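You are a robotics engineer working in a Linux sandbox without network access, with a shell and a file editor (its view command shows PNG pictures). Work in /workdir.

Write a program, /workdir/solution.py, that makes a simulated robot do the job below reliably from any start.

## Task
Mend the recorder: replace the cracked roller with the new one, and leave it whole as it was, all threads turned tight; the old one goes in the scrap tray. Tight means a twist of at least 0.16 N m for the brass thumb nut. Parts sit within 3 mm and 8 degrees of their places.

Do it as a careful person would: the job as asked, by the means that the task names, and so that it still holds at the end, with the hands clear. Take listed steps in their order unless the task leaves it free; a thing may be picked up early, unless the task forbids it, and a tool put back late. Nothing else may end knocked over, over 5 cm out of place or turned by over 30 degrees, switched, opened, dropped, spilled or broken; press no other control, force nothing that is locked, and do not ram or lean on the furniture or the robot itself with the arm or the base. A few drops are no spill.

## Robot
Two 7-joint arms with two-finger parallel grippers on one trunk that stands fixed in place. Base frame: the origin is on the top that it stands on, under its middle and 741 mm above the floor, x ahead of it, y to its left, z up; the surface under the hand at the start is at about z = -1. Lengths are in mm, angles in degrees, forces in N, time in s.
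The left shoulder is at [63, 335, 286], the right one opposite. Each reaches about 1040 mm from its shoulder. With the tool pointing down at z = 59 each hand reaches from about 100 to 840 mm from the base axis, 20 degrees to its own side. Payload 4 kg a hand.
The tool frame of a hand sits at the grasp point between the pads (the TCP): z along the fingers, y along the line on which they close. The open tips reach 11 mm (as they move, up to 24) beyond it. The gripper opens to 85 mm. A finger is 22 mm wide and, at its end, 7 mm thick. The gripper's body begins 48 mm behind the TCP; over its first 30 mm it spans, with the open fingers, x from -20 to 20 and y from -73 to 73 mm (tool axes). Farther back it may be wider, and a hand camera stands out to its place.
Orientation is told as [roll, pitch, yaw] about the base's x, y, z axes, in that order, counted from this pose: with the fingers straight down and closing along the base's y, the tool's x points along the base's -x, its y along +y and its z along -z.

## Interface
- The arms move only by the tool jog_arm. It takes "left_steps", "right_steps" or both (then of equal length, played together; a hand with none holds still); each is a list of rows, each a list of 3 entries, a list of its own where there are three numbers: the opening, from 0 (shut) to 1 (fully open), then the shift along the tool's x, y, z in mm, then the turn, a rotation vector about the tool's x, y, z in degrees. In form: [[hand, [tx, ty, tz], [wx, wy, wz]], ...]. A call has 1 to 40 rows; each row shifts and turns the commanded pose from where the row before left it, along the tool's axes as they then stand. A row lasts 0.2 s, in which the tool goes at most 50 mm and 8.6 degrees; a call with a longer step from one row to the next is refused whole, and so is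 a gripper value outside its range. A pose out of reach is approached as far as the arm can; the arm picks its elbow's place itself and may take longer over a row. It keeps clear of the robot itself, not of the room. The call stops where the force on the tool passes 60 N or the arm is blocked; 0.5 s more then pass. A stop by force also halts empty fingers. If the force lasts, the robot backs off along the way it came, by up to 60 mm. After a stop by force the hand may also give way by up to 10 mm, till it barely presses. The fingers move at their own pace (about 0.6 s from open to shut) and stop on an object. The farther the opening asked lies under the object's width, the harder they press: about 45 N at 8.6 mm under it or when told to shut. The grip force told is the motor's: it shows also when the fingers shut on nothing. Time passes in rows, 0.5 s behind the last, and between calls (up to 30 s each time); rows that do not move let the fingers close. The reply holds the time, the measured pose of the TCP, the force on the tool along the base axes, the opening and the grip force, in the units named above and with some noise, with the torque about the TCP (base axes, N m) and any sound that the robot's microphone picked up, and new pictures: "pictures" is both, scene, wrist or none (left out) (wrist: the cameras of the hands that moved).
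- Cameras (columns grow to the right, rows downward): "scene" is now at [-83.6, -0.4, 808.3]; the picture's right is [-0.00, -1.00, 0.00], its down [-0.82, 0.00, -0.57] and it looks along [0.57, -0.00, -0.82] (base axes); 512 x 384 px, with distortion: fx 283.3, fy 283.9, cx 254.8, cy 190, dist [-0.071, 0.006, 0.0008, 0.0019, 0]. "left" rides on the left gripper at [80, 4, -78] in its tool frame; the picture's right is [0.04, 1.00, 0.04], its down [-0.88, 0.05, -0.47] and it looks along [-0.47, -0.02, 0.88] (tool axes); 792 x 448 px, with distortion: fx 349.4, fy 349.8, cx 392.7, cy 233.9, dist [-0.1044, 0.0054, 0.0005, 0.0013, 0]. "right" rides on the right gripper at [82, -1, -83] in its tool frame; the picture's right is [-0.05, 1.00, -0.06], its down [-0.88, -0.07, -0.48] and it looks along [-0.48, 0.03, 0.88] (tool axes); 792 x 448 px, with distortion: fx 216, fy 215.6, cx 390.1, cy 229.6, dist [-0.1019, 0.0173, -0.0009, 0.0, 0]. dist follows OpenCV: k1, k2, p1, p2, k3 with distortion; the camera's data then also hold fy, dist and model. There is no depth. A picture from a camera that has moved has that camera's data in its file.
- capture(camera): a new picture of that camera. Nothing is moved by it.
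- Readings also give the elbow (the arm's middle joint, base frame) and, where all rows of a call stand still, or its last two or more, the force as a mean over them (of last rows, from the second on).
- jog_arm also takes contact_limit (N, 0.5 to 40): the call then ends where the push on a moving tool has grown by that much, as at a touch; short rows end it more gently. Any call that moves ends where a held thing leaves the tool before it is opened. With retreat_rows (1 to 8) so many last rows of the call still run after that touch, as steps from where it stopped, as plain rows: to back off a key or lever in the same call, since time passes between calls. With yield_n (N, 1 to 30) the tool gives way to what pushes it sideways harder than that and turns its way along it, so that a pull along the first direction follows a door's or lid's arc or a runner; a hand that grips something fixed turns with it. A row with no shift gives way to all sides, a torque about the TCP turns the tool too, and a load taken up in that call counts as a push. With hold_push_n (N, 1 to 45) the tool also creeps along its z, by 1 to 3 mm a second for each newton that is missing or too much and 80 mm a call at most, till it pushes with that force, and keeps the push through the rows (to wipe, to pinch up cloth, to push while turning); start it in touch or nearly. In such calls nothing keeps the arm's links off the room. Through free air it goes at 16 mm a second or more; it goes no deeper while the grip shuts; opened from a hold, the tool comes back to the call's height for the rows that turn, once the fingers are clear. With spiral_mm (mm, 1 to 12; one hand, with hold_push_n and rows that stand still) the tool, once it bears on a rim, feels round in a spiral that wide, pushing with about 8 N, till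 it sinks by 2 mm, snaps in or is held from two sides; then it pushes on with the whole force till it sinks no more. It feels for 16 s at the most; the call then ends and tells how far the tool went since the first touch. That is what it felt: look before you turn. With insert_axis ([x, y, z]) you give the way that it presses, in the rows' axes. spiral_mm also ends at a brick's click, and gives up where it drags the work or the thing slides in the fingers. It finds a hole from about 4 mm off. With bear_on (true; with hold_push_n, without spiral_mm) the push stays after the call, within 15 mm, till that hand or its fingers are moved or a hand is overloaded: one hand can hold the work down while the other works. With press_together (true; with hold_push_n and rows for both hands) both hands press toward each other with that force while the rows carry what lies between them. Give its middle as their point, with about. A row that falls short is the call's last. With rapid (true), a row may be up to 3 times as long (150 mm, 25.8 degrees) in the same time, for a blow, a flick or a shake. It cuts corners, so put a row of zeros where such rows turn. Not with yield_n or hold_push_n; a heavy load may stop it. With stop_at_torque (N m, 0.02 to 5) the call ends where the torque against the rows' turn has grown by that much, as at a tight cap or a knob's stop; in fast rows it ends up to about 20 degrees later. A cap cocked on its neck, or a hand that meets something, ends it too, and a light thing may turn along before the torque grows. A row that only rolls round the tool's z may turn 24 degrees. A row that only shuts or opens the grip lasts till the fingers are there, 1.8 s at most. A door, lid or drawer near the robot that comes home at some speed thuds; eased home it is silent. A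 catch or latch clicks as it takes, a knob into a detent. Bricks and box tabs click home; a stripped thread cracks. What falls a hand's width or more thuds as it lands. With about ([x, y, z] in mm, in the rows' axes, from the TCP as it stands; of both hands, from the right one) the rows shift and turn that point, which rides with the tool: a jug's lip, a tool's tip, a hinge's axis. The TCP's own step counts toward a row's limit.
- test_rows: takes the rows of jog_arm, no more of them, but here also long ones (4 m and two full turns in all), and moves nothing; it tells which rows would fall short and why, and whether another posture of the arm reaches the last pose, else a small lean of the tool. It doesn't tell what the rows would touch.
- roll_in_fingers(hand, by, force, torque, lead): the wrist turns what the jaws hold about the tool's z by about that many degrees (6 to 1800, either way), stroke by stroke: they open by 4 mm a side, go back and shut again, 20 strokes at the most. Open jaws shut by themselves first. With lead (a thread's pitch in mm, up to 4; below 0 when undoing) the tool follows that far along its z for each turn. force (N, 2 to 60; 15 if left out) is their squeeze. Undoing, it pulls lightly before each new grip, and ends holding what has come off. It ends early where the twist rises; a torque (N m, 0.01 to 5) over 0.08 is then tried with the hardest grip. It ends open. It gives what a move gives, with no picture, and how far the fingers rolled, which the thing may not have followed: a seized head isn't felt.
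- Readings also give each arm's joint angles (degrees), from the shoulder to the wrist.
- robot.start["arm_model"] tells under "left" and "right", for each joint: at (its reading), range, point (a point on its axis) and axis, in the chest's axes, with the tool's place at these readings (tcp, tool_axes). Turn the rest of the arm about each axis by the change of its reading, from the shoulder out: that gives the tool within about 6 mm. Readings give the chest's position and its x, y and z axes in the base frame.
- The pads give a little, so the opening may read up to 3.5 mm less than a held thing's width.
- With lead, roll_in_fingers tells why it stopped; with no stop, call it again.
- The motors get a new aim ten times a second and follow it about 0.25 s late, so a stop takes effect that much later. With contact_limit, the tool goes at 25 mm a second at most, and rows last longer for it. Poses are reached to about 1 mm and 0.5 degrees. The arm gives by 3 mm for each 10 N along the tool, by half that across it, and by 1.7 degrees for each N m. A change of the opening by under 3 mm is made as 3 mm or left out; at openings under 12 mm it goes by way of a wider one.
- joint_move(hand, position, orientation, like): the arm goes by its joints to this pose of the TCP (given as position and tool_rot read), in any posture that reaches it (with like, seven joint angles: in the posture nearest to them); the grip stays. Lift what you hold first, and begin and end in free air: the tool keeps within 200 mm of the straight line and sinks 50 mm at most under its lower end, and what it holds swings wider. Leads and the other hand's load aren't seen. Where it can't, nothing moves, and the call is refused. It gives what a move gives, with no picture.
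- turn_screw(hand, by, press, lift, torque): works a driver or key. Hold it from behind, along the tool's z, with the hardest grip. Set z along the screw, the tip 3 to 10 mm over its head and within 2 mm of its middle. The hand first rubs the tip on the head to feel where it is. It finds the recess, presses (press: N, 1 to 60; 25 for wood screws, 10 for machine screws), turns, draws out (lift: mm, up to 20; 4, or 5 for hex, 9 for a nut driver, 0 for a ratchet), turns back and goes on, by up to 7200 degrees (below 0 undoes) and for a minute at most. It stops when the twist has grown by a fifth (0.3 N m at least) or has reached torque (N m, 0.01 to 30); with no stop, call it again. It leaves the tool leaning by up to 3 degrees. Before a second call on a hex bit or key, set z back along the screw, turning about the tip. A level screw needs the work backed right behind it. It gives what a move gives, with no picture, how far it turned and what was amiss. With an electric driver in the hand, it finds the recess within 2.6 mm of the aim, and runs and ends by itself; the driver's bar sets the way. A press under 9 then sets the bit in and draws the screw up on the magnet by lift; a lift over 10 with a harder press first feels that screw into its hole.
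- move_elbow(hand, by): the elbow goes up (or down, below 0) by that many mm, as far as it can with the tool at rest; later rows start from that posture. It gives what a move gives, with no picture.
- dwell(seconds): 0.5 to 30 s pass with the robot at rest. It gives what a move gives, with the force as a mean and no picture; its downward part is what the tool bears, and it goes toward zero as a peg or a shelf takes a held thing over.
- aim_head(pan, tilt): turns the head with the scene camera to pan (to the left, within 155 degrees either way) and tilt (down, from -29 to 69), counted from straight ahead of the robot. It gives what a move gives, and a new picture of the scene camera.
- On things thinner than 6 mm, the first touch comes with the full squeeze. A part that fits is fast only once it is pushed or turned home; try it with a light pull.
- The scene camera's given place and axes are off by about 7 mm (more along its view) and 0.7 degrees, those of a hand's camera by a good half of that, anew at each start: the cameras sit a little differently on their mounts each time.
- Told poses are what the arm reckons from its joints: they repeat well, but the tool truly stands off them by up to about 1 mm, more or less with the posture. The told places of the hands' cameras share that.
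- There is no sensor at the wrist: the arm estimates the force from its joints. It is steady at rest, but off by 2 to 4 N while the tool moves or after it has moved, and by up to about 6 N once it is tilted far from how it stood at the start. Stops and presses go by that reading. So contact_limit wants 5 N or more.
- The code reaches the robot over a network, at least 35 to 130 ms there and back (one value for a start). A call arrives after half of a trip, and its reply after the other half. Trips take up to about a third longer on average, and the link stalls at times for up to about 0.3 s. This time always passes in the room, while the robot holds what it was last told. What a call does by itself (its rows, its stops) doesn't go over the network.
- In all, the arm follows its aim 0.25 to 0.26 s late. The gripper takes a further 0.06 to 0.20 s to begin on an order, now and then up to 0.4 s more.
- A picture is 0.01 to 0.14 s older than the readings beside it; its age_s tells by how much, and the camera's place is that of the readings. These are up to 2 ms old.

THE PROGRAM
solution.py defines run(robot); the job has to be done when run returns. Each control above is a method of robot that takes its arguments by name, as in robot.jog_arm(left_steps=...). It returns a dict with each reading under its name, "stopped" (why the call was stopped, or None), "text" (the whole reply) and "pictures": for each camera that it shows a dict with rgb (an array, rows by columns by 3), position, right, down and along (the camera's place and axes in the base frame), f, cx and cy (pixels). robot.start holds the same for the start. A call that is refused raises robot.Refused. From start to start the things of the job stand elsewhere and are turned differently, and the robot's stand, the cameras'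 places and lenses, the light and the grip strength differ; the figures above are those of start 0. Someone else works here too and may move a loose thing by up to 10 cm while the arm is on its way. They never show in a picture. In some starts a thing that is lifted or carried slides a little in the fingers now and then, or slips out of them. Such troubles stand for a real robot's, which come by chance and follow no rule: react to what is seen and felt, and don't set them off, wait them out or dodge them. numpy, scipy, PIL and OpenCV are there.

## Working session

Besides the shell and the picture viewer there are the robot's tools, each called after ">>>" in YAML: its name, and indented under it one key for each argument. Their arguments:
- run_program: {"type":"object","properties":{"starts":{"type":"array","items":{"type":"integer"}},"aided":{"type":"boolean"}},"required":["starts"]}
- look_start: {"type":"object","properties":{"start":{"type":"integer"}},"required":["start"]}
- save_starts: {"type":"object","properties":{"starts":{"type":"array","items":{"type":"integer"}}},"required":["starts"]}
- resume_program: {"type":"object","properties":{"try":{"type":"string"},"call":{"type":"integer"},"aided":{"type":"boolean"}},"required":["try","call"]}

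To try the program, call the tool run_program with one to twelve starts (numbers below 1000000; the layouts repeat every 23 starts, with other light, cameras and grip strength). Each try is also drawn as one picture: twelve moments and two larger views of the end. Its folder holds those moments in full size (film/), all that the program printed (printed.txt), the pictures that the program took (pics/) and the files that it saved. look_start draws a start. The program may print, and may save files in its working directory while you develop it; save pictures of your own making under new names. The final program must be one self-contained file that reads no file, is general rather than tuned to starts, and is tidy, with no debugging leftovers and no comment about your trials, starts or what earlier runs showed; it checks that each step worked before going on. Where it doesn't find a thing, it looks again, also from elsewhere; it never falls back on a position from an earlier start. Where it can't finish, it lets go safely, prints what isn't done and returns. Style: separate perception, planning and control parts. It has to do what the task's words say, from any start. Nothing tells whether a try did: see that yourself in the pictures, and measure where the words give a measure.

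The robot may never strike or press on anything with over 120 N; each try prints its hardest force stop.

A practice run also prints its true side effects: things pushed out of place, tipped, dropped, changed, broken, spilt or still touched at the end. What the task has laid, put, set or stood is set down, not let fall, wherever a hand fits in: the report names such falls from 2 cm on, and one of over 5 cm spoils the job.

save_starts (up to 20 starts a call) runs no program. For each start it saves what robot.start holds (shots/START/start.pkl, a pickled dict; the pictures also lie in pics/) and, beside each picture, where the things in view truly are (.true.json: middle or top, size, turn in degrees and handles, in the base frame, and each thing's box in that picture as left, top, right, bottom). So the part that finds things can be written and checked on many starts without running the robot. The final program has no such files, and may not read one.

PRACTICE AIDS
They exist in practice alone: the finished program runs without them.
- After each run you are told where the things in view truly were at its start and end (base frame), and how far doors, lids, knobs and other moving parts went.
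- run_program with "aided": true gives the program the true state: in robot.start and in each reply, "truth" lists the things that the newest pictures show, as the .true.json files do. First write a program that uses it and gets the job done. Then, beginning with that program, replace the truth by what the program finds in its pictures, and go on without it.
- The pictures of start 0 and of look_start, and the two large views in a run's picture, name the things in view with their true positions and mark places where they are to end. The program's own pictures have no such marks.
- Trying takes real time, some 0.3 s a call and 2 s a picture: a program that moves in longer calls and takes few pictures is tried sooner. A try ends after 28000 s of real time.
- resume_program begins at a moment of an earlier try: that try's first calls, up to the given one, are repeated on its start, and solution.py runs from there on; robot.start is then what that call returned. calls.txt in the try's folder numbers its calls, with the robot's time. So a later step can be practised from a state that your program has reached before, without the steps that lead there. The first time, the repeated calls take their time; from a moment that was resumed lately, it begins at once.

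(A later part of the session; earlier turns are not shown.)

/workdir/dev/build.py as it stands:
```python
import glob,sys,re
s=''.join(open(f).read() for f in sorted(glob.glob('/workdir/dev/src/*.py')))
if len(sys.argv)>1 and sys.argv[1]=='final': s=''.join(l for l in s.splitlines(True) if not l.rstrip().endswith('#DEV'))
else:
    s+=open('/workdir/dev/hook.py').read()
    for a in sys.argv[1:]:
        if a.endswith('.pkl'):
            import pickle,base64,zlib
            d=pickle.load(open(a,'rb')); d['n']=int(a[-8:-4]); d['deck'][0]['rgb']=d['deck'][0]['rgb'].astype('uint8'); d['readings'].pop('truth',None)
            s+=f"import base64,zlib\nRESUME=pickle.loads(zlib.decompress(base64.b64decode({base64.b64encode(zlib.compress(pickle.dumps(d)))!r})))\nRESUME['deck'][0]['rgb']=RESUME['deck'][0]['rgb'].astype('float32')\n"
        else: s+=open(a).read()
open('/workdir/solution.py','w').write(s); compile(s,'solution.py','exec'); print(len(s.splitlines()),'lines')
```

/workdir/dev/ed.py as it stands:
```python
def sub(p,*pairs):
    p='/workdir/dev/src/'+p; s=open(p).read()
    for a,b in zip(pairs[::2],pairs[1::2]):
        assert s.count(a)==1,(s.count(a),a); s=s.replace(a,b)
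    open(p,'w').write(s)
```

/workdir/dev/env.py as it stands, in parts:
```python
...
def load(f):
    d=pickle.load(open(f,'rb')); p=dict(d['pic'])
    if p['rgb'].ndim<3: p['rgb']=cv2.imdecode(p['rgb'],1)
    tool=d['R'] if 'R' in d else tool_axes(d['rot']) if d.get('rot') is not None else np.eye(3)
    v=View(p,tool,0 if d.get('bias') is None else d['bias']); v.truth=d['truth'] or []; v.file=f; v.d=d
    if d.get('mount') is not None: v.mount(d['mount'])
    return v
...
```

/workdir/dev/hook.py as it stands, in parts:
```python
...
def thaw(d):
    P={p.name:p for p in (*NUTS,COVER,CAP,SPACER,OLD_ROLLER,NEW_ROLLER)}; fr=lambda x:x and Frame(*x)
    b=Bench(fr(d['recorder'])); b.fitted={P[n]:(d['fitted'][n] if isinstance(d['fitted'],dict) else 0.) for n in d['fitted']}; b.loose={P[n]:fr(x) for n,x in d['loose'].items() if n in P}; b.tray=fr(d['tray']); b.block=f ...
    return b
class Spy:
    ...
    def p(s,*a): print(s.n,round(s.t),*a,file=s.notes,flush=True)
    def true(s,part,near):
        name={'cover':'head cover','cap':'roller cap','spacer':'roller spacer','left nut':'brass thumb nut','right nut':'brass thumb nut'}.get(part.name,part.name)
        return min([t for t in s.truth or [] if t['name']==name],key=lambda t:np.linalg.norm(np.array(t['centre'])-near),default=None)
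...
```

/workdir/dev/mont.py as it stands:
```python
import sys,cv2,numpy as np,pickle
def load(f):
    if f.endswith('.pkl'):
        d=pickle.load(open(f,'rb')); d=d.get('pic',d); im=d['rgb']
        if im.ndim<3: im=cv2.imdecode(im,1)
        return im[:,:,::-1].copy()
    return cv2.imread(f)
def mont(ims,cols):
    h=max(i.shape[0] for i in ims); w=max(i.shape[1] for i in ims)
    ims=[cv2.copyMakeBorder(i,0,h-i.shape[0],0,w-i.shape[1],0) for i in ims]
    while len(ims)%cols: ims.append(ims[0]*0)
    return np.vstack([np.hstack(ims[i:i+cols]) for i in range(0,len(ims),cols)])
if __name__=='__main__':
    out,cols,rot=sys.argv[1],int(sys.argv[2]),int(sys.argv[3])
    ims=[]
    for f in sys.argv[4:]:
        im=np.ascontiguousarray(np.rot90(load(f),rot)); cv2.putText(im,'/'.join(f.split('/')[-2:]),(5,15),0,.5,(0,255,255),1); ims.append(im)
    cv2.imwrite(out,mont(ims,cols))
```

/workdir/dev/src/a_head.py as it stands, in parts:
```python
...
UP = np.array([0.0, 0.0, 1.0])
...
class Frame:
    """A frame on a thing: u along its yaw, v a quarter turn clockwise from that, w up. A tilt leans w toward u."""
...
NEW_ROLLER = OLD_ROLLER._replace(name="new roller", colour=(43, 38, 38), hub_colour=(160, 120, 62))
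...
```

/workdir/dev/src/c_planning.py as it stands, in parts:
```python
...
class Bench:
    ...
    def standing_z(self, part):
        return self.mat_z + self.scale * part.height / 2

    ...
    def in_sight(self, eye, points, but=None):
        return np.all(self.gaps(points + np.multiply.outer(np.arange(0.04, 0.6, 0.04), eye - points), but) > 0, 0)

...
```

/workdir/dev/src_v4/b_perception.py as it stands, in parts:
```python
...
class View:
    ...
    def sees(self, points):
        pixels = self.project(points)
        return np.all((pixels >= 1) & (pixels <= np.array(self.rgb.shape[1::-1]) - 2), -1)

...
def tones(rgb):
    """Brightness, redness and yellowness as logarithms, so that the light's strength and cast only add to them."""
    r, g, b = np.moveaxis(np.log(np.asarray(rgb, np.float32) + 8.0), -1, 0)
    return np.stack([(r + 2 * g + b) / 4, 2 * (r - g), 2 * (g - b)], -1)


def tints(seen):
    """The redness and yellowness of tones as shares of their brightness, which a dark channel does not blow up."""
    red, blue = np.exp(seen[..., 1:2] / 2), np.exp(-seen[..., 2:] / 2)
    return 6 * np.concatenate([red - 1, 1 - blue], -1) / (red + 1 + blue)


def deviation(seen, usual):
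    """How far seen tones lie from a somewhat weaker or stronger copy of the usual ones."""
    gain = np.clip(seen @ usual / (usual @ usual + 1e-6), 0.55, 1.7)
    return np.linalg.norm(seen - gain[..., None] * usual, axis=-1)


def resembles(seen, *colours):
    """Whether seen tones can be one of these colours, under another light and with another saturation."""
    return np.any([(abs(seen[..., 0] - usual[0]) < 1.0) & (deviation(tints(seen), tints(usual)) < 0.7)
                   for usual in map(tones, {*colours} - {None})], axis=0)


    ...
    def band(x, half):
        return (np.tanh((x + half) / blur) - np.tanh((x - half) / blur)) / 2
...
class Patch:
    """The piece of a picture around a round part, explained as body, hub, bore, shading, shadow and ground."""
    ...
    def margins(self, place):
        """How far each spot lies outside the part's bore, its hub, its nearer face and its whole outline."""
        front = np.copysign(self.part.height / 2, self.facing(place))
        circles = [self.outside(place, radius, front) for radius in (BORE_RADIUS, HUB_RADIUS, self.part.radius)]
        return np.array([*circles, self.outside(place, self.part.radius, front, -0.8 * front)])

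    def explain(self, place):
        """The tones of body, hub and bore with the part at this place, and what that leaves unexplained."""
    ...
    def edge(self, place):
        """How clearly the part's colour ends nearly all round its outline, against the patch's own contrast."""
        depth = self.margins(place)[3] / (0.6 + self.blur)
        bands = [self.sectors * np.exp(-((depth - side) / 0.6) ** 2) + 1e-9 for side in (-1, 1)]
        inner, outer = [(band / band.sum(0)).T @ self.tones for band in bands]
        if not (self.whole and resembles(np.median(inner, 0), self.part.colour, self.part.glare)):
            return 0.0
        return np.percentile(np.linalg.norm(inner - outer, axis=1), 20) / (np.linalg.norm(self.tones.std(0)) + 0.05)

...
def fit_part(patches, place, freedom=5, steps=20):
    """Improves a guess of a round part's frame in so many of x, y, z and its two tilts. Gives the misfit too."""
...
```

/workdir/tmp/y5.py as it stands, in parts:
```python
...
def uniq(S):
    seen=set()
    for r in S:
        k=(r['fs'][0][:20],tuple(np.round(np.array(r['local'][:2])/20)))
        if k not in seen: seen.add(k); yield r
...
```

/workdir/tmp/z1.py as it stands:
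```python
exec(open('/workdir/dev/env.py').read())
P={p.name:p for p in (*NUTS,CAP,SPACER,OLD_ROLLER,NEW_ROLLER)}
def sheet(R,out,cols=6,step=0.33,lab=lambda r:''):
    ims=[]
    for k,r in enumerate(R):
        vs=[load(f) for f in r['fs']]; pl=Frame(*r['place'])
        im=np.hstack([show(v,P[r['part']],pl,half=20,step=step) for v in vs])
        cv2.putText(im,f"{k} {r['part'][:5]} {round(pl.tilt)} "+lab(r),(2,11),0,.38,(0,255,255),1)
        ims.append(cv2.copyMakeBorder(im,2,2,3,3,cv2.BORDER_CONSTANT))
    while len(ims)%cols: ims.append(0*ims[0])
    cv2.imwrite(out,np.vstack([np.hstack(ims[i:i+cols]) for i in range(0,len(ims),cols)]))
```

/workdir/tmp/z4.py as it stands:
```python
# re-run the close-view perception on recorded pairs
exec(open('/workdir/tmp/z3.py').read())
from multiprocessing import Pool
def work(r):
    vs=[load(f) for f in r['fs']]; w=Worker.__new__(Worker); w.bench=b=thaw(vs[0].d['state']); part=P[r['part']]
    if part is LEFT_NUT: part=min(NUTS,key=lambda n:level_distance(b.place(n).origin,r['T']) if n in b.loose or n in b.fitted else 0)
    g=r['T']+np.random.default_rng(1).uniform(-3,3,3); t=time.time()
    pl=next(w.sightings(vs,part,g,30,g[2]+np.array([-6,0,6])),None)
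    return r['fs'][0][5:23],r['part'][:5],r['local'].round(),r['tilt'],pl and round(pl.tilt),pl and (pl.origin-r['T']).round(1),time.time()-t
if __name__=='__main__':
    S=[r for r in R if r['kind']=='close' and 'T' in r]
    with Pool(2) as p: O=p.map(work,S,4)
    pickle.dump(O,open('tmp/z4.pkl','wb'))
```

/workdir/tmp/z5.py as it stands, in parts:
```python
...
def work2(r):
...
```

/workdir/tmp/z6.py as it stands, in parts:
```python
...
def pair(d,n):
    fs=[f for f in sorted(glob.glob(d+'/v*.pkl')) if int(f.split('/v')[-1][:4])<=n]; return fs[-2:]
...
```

```bash
cd /workdir && cat dev/env.py; cat > tmp/w3.py <<'E'
exec(open('/workdir/tmp/z6.py').read())
np.set_printoptions(precision=2,suppress=True,linewidth=200)
d='runs/047_start141'
def info(v,part,place):
    self=Patch(v,part,place)
    depth = self.margins(place)[3] / (0.6 + self.blur)
    bands = [self.sectors * np.exp(-((depth - side) / 0.6) ** 2) + 1e-9 for side in (-1, 1)]
    inner, outer = [(band / band.sum(0)).T @ self.tones for band in bands]
    i=np.median(inner,0); u=tones(part.colour); body=self.explain(place)[0][0]
    print(round(self.blur,2),i,tints(i),'outer',np.median(outer,0),'usual',u,tints(u),deviation(tints(i),tints(u)),'body',body,tints(body),deviation(tints(body),tints(u)))
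for n in (71,76):
    for f in pair(d,n): info(load(f),NEW_ROLLER,Frame([566,-195.5,19.5]))
E
python tmp/w3.py; ls tmp | head -100; python - <<'E'
import glob,json,numpy as np
F=[]
for d in glob.glob('/workdir/runs/04[0246]_*'):
    try: F.append([json.load(open(f'{d}/pics/000_{s}.json'))['f'] for s in('left','right')])
    except Exception as e: pass
F=np.array(F); print(np.sort(F[:,0]).round(),np.sort(F[:,1]).round())
E
```

```text
import os,glob,pickle,sys,time
os.chdir('/workdir'); sys.path.insert(0,'/workdir/dev')
DEBUG={}
for _f in sorted(glob.glob('/workdir/dev/src/*.py')): exec(compile(open(_f).read(),_f,'exec'))
from mont import mont
exec(open('/workdir/dev/hook.py').read())
np.set_printoptions(precision=2,suppress=True,linewidth=200)
def load(f):
    d=pickle.load(open(f,'rb')); p=dict(d['pic'])
    if p['rgb'].ndim<3: p['rgb']=cv2.imdecode(p['rgb'],1)
    tool=d['R'] if 'R' in d else tool_axes(d['rot']) if d.get('rot') is not None else np.eye(3)
    v=View(p,tool,0 if d.get('bias') is None else d['bias']); v.truth=d['truth'] or []; v.file=f; v.d=d
    if d.get('mount') is not None: v.mount(d['mount'])
    return v
def true(v,name): return [t for t in v.truth if t['name']==name]
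def crop(v,c,half=24,step=0.25,yaw=90):
    return np.ascontiguousarray(v.sample(Grid(Frame(c,yaw),half,half,step).points())[:,:,::-1].clip(0,255).astype(np.uint8))
TN={LEFT_NUT:'brass thumb nut',CAP:'roller cap',SPACER:'roller spacer',OLD_ROLLER:'cracked roller',NEW_ROLLER:'new roller'}
def show(v,part,*places,half=20,step=0.16):
    g=Grid(Frame.along(places[0].origin,v.position-places[0].origin,places[0].scale),half,half,step)
    im=np.ascontiguousarray(v.sample(g.points())[:,:,::-1].clip(0,255).astype(np.uint8)); rng=np.linalg.norm(v.position-places[0].origin)/places[0].scale
    for pl,col in zip(places,((0,255,0),(255,0,255),(255,255,0))):
        fr=np.copysign(part.height/2,pl.axes[2]@g.frame.axes[2])
        for r,l in ((part.radius,fr),(part.radius,-fr),(BORE_RADIUS,fr)):
            q=g.frame.to_local(pl.to_base(r*CIRCLE+l*UP)); q=q[:,:2]/(1-q[:,2:]/rng)/step+g.half
            for p in q[::1 if l==fr and r>4 else 2]: cv2.circle(im,tuple(int(x) for x in p.round()),1 if step<.2 else 0,col,-1)
    return im
2.21 [4.28 0.52 1.06] [0.61 0.86] outer [4.89 0.45 0.71] usual [3.85 0.21 0.  ] [0.21 0.  ] 0.8967493876465755 body [4.05 0.53 1.04] [0.62 0.84] 0.8785633417563691
2.24 [4.17 0.49 1.05] [0.58 0.86] outer [4.88 0.54 0.88] usual [3.85 0.21 0.  ] [0.21 0.  ] 0.8840212622635316 body [4.02 0.51 1.03] [0.61 0.84] 0.8744196270501711
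2.63 [4.03 0.54 0.93] [0.63 0.76] outer [4.71 0.54 0.9 ] usual [3.85 0.21 0.  ] [0.21 0.  ] 0.8082670778576612 body [3.84 0.53 0.88] [0.62 0.73] 0.7734082820977163
2.76 [3.95 0.47 0.87] [0.54 0.73] outer [4.6  0.34 0.52] usual [3.85 0.21 0.  ] [0.21 0.  ] 0.7510801860430123 body [3.79 0.5  0.8 ] [0.57 0.67] 0.7025866759724032
M.pkl
a.png
a.py
b.png
e_job_old.py
feat_a.pkl
feat_b.pkl
feat_c.pkl
g_a.pkl
g_b.pkl
g_c.pkl
jumps.py
m.png
m2.png
nuts.pkl
nuts2.pkl
ov0.png
ov1.png
s.png
slides.py
t1.py
t10.py
t2.py
t3.py
t4.py
t5.py
t6.py
t7.py
t8.py
t9.py
u1.py
u2.py
u3.py
w1.py
w2.py
w3.py
w4.py
w5.py
w6.py
w7.py
x1.py
x2.py
y1.py
y2.py
y3.py
y3c.log
y4.py
y5.py
y6.py
y7.py
y8.py
z1.py
z2.py
z3.py
z4.pkl
z4.py
z5.py
z5_close.log
z5_search.log
z6.py
z7.py
z8.py
z9.py
[166. 176. 180. 186. 189. 199. 199. 204. 209. 210. 211. 211. 213. 215.
 217. 219. 222. 224. 224. 228. 228. 229. 231. 232. 232. 232. 232. 235.
 237. 237. 239. 240. 243. 244. 253. 254. 255. 260. 265. 267. 272. 274.
 344. 349. 354. 360. 409. 420.] [159. 161. 171. 178. 183. 183. 191. 193. 196. 197. 198. 199. 205. 205.
 207. 213. 214. 215. 216. 217. 218. 219. 220. 226. 227. 228. 233. 235.
 238. 239. 242. 242. 245. 246. 247. 248. 250. 251. 254. 254. 255. 258.
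 258. 258. 262. 271. 277. 372.]
```

```bash
cd /workdir && cat > tmp/w4.py <<'E'
exec(open('/workdir/tmp/z6.py').read())
from multiprocessing import Pool
def info(v,part,place):
    self=Patch(v,part,place)
    depth = self.margins(place)[3] / (0.6 + self.blur)
    bands = [self.sectors * np.exp(-((depth - side) / 0.6) ** 2) + 1e-9 for side in (-1, 1)]
    inner, outer = [(band / band.sum(0)).T @ self.tones for band in bands]
    return self.blur,np.median(inner,0),np.median(outer,0),self.whole,float(np.sum(self.explain(place)[1]**2))
def work(d):
    R=[]
    if not os.path.exists(d+'/notes.txt'): return R
    for l in open(d+'/notes.txt'):
        m=re.match(r"(\d+) \d+ (close|search) (\w+ nut|cap|spacer|\w+ roller) ",l)
        if not m: continue
        part=P[m[3]]; vs=[load(f) for f in pair(d,int(m[1]))]
        try: b=thaw(vs[0].d['state'])
        except Exception: continue
        for t in true(vs[1],TN.get(part,'brass thumb nut')):
            c=np.array(t['centre'])
            if 10<t['tilt']<170 or c[2]>b.mat_z+20 or not all(v.sees(c) and b.in_sight(v.position,c[None]+6*UP,part)[0] and np.linalg.norm(v.position-c)<400 for v in vs): continue
            pl=Frame(c,scale=b.scale); pl=fit_part([Patch(v,part,pl) for v in vs],pl,3)[1]
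            for v in vs: R.append((v.file,part.name,c[2]-b.standing_z(part),*info(v,part,pl)))
    return R
if __name__=='__main__':
    with Pool(2) as p: R=sum(p.map(work,sorted(glob.glob('runs/03[3-9]_*')+glob.glob('runs/04*')),2),[])
    pickle.dump(R,open('tmp/cols.pkl','wb')); print(len(R))
E
time python tmp/w4.py; cat > tmp/w5.py <<'E'
exec(open('/workdir/tmp/z6.py').read())
R=[r for r in pickle.load(open('tmp/cols.pkl','rb')) if r[6] and r[7]<.3]
for name,part in P.items():
    for lo,hi in ((0,1.1),(1.1,1.5),(1.5,2),(2,5)):
        S=[r for r in R if r[1]==name and lo<r[3]<=hi]
        if not S: continue
        us=[tones(c) for c in {part.colour,part.glare}-{None}]
        dv=np.array([min(deviation(tints(r[4]),tints(u)) for u in us) for r in S]); br=np.array([r[4][0]-tones(part.colour)[0] for r in S])
        print(name,lo,hi,len(S),np.percentile(dv,[50,90,99,100]),np.percentile(br,[0,1,50,99,100]),S[dv.argmax()][0][5:],round(S[dv.argmax()][2]))
E
python tmp/w5.py
```

```text
4196
left nut 0 1.1 583 [0.14 0.25 0.4  0.56] [-0.83 -0.71 -0.11  0.88  0.97] 042_start101/v0570_left.pkl -10
left nut 1.1 1.5 352 [0.16 0.26 0.39 0.46] [-0.69 -0.61  0.08  0.96  1.  ] 040_start17/v0510_left.pkl 0
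left nut 1.5 2 297 [0.14 0.28 0.49 0.63] [-0.7  -0.61  0.07  0.98  0.99] 041_start5/v0378_left.pkl -1
left nut 2 5 16 [0.05 0.21 0.23 0.23] [-0.61 -0.57  0.26  0.92  0.92] 038_start58/v0277_left.pkl 0
right nut 0 1.1 459 [0.15 0.29 0.41 0.43] [-0.83 -0.66  0.17  0.99  0.99] 045_start129/v0652_left.pkl 0
right nut 1.1 1.5 192 [0.14 0.33 0.4  0.47] [-0.81 -0.67  0.17  1.    1.  ] 040_start17/v0652_left.pkl 0
right nut 1.5 2 172 [0.15 0.33 0.47 0.47] [-0.83 -0.68  0.25  0.95  0.96] 038_start56/v1861_left.pkl 1
right nut 2 5 68 [0.22 0.33 0.49 0.5 ] [-0.92 -0.86  0.29  0.76  0.83] 041_start18/v0522_left.pkl 1
cap 0 1.1 233 [0.14 0.28 0.42 0.45] [-0.43 -0.33  0.06  0.66  0.71] 044_start122/v0438_left.pkl 0
cap 1.1 1.5 93 [0.12 0.31 0.52 0.52] [-0.53 -0.48  0.12  0.57  0.57] 038_start47/v0743_left.pkl -1
cap 1.5 2 60 [0.23 0.52 0.82 0.9 ] [-0.44 -0.43  0.28  0.75  0.8 ] 038_start47/v0661_left.pkl -1
cap 2 5 4 [0.37 0.45 0.48 0.48] [0.52 0.52 0.53 0.7  0.71] 038_start58/v0752_left.pkl 0
spacer 0 1.1 323 [0.12 0.21 0.32 0.34] [-0.87 -0.74 -0.02  0.27  0.27] 038_start56/v1333_left.pkl 1
spacer 1.1 1.5 108 [0.09 0.22 0.27 0.27] [-0.77 -0.69 -0.11  0.27  0.27] 038_start56/v1295_left.pkl 1
spacer 1.5 2 49 [0.11 0.21 0.23 0.24] [-0.6  -0.6  -0.14  0.23  0.24] 041_start18/v1454_left.pkl 0
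spacer 2 5 4 [0.08 0.09 0.1  0.1 ] [-0.08 -0.08 -0.01  0.14  0.14] 041_start8/v0521_left.pkl 0
cracked roller 0 1.1 205 [0.11 0.18 0.41 0.41] [-0.97 -0.9  -0.03  0.68  0.74] 038_start56/v1039_left.pkl 0
cracked roller 1.1 1.5 112 [0.17 0.52 0.59 0.6 ] [-0.39 -0.38  0.2   0.73  0.76] 038_start56/v1093_left.pkl 0
cracked roller 1.5 2 13 [0.09 0.16 0.17 0.17] [-0.02 -0.    0.2   0.42  0.42] 041_start6/v1064_left.pkl 0
cracked roller 2 5 4 [0.06 0.09 0.11 0.11] [-0.26 -0.26 -0.11 -0.06 -0.06] 041_start5/v1118_left.pkl 0
new roller 0 1.1 328 [0.09 0.23 0.39 0.55] [-0.59 -0.53 -0.01  0.41  0.5 ] 038_start49/v0873_right.pkl 7
new roller 1.1 1.5 166 [0.1  0.24 0.38 0.47] [-0.55 -0.47  0.09  0.57  0.87] 041_start3/v0068_right.pkl 6
new roller 1.5 2 119 [0.17 0.36 0.66 0.7 ] [-0.31 -0.22  0.24  0.74  0.8 ] 038_start49/v0073_right.pkl 7
new roller 2 5 36 [0.32 0.79 0.9  0.91] [-0.21 -0.14  0.29  0.67  0.68] 047_start141/v0069_right.pkl 6
real	2m38.060s
user	5m1.362s
sys	0m2.877s
```

```bash
cd /workdir && cat tmp/z5.py; tail -5 tmp/z5_search.log | cut -c1-200;  tail -5 tmp/z5_close.log | cut -c1-200
```

```text
exec(open('/workdir/tmp/z4.py').read().split("if __name__")[0])
def work2(r):
    if r['kind']=='close': return work(r)
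    vs=[load(f) for f in r['fs']]; w=Worker.__new__(Worker); w.bench=b=thaw(vs[0].d['state']); part=P[r['part']]; t=time.time()
    if part is LEFT_NUT: part=min(NUTS,key=lambda n:level_distance(b.place(n).origin,r['T']) if n in b.loose or n in b.fitted else 0)
    c=np.mean([v.position+v.axes[2]*(b.mat_z-v.position[2])/v.axes[2,2] for v in vs],0); pl=None; k=0
    for x in w.sightings(vs,part,c,160,np.arange(b.level(TABLE_W),b.level(15),6)+part.height/2):
        if np.linalg.norm(x.origin-r['T'])<15: pl=x; break
        k+=1
    return r['fs'][0][5:23],r['part'][:5],r['local'].round(),r['tilt'],pl and round(pl.tilt),pl and (pl.origin-r['T']).round(1),time.time()-t,k
if __name__=='__main__':
    S=[r for r in R if 'T' in r and eval(sys.argv[1])]
    if len(sys.argv)>2: S=uniq(S)
    with Pool(2) as p: O=p.map(work2,S,1)
    from collections import defaultdict
    D=defaultdict(list)
    for r,o in zip(S,O): D[(o[0][:11],o[1],*(o[2]/12).round().astype(int)*12,o[3]//20*20)].append(r['kind'][0].upper() if o[4] is not None else r['kind'][0])
    print(Counter(sum(D.values(),[])))
    for k,v in D.items():
        if ''.join(v).upper()!=''.join(v): print(*k,''.join(v))
038_start66 crack -192 -36 -108 180 SssS
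038_start66 space -24 -48 -36 80 ssssssss
038_start66 cap -192 -120 -108 0 SSSSSs
038_start66 crack -180 -24 -108 0 Ss
038_start66 left  -48 36 -36 0 s
038_start16 left  132 -24 -36 0 cC
038_start47 space 132 -48 -36 0 CcCC
038_start49 left  204 -48 -96 0 CCCCCCCccCccCcCC
038_start53 space 84 -12 -36 0 cCCCCcCCcCc
038_start66 space -24 -48 -36 80 ccccccccc
```

```bash
cd /workdir && cat tmp/z4.py; head -c 300 tmp/z5_search.log; head -c 200 tmp/z5_close.log; cat tmp/z9.py | head -30
```

```text
# re-run the close-view perception on recorded pairs
exec(open('/workdir/tmp/z3.py').read())
from multiprocessing import Pool
def work(r):
    vs=[load(f) for f in r['fs']]; w=Worker.__new__(Worker); w.bench=b=thaw(vs[0].d['state']); part=P[r['part']]
    if part is LEFT_NUT: part=min(NUTS,key=lambda n:level_distance(b.place(n).origin,r['T']) if n in b.loose or n in b.fitted else 0)
    g=r['T']+np.random.default_rng(1).uniform(-3,3,3); t=time.time()
    pl=next(w.sightings(vs,part,g,30,g[2]+np.array([-6,0,6])),None)
    return r['fs'][0][5:23],r['part'][:5],r['local'].round(),r['tilt'],pl and round(pl.tilt),pl and (pl.origin-r['T']).round(1),time.time()-t
if __name__=='__main__':
    S=[r for r in R if r['kind']=='close' and 'T' in r]
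    with Pool(2) as p: O=p.map(work,S,4)
    pickle.dump(O,open('tmp/z4.pkl','wb'))
Counter({'S': 458, 's': 66})
035_start3/ crack -240 -168 -96 0 s
037_start46 left  204 -48 -108 0 Sss
038_start16 left  84 -48 -24 0 s
038_start16 left  240 -96 -108 0 SSSSSss
038_start16 new r -108 -72 -24 0 s
038_start16 new r 0 0 -24 80 s
038_start16 space 144 -24 -36 0 s
038_start16 crack 156 -4Counter({'C': 768, 'c': 28})
037_start16 left  96 -12 -24 120 cCcCcccCcC
037_start46 left  204 -48 -108 0 CCc
038_start16 new r 0 0 -24 80 Cc
038_start16 left  132 -24 -36 0 cC
038_start47 space 132 -exec(open('/workdir/tmp/z3.py').read())
def bore2(g,f=.5): return abs(g['facing'])>f and (g['bore']-g['hub'])[0]<-.25
def rule(r,ff=2,allv=False):
    part=P[r['part']]; G=r['g']
    if not all(g['whole'] and E(g)>.15 and colour_ok(part,g) for g in G): return 0
    if part is not CAP and any(abs(g['facing'])>ff for g in G) and not any(bore2(g,.2) for g in G): return 0
    return int(any(hub_ok(part,g) and E(g)>(.3 if bore2(g) else min(1.2,.6+3*g['mis'])) and g['mis']<.35 for g in G))
for kw in (dict(),dict(ff=.8),dict(ff=.65)):
    print(kw); report(**kw)
F=[r for r in R if r['ok'] and rule(r) and not rule(r,ff=.65)]
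print(Counter((r['kind'],r['part'][:5],r['tilt'],*((r['local']/10).round()*10).astype(int).tolist()) for r in F).most_common(40))
```

```bash
cd /workdir && python - <<'E'
exec(open('dev/ed.py').read())
sub('b_perception.py','''def resembles(seen, *colours):
    """Whether seen tones can be one of these colours, under another light and with another saturation."""
    return np.any([(abs(seen[..., 0] - usual[0]) < 1.0) & (deviation(tints(seen), tints(usual)) < 0.7)
''','''def resembles(seen, *colours, latitude=1.0):
    """Whether seen tones can be one of these colours, under another light and with another saturation."""
    return np.any([(abs(seen[..., 0] - usual[0]) < latitude) & (deviation(tints(seen), tints(usual)) < 0.7 * latitude)
''','''        if not (self.whole and resembles(np.median(inner, 0), self.part.colour, self.part.glare)):
''','''        latitude = max(1.1, 0.6 + 0.4 * self.blur)  # in a coarse picture, colours run into each other
        if not (self.whole and resembles(np.median(inner, 0), self.part.colour, self.part.glare, latitude=latitude)):
''')
E
python tmp/w2.py; cat > tmp/w6.py <<'E'
exec(open('/workdir/tmp/z5.py').read().split("if __name__=='__main__':\n    S=")[0])
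res0=resembles
def both(r):
    global resembles
    resembles=lambda s,*c,latitude=1: res0(s,*c); a=work2(r); resembles=res0; return a,work2(r)
if __name__=='__main__':
    for kind in ('search','close'):
        S=list(uniq([r for r in R if 'T' in r and r['kind']==kind]))
        with Pool(2) as p: O=p.map(both,S,1)
        for i in (0,1):
            ok=[o[i][4] is not None and np.linalg.norm(o[i][5])<15 for o in O]
            print(kind,len(S),sum(ok),sum(o[i][7] for o in O) if kind=='search' else sum(o[i][4] is not None for o in O)-sum(ok),flush=True)
E
time python tmp/w6.py
```

```text
71 10.08884079975779 2 16
    1.55 [ 567.5  -194.51   22.87] [ 566.34 -195.18   19.62] 0.0 True [[1.23, 0.09, 1.0, -1.36, 0.98], [1.02, 0.08, 1.0, -1.3, 0.97]]
    0.85 [ 559.57 -187.12    4.87] [ 564.87 -192.74   12.41] 21.90347877338291 True [[1.05, 0.08, 1.0, -1.61, 0.95], [0.75, 0.19, 1.0, -0.79, 0.84]]
76 10.08884079975779 2 16
    1.75 [ 570.24 -190.87   28.87] [ 565.21 -195.93   18.99] 0.0 True [[1.19, 0.11, 1.0, -1.42, 0.82], [0.76, 0.15, 1.0, -1.53, 0.78]]
    1.64 [ 562.85 -198.8    16.87] [ 565.09 -196.04   18.87] 0.0 True [[1.19, 0.11, 1.0, -1.39, 0.82], [0.77, 0.14, 1.0, -1.51, 0.78]]
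83 10.08884079975779 0 16
88 10.08884079975779 0 16
93 10.08884079975779 0 16
Still running in the background as job /tmp/bash_jobs.1000/dd9fb1362000 (pid 14047).
```

```bash
cd /workdir && for i in $(seq 56); do [ -f /tmp/bash_jobs.1000/dd9fb1362000/rc ] && break; sleep 10; done; tail -3 /tmp/bash_jobs.1000/dd9fb1362000/stdout; cat /tmp/bash_jobs.1000/dd9fb1362000/stderr | tail
```

```text
83 10.08884079975779 0 16
88 10.08884079975779 0 16
93 10.08884079975779 0 16
```

```bash
cd /workdir && tail -2 /tmp/bash_jobs.1000/dd9fb1362000/stdout; cat /tmp/bash_jobs.1000/dd9fb1362000/stderr | tail -4
```

```text
close 438 431 1
close 438 431 1

real	38m26.786s
user	75m47.651s
sys	0m18.287s
```

```bash
cd /workdir && tail -4 /tmp/bash_jobs.1000/dd9fb1362000/stdout
```

```text
search 524 463 64
search 524 466 65
close 438 431 1
close 438 431 1
```

```bash
cd /workdir && python dev/build.py
```

```text
1712 lines
```

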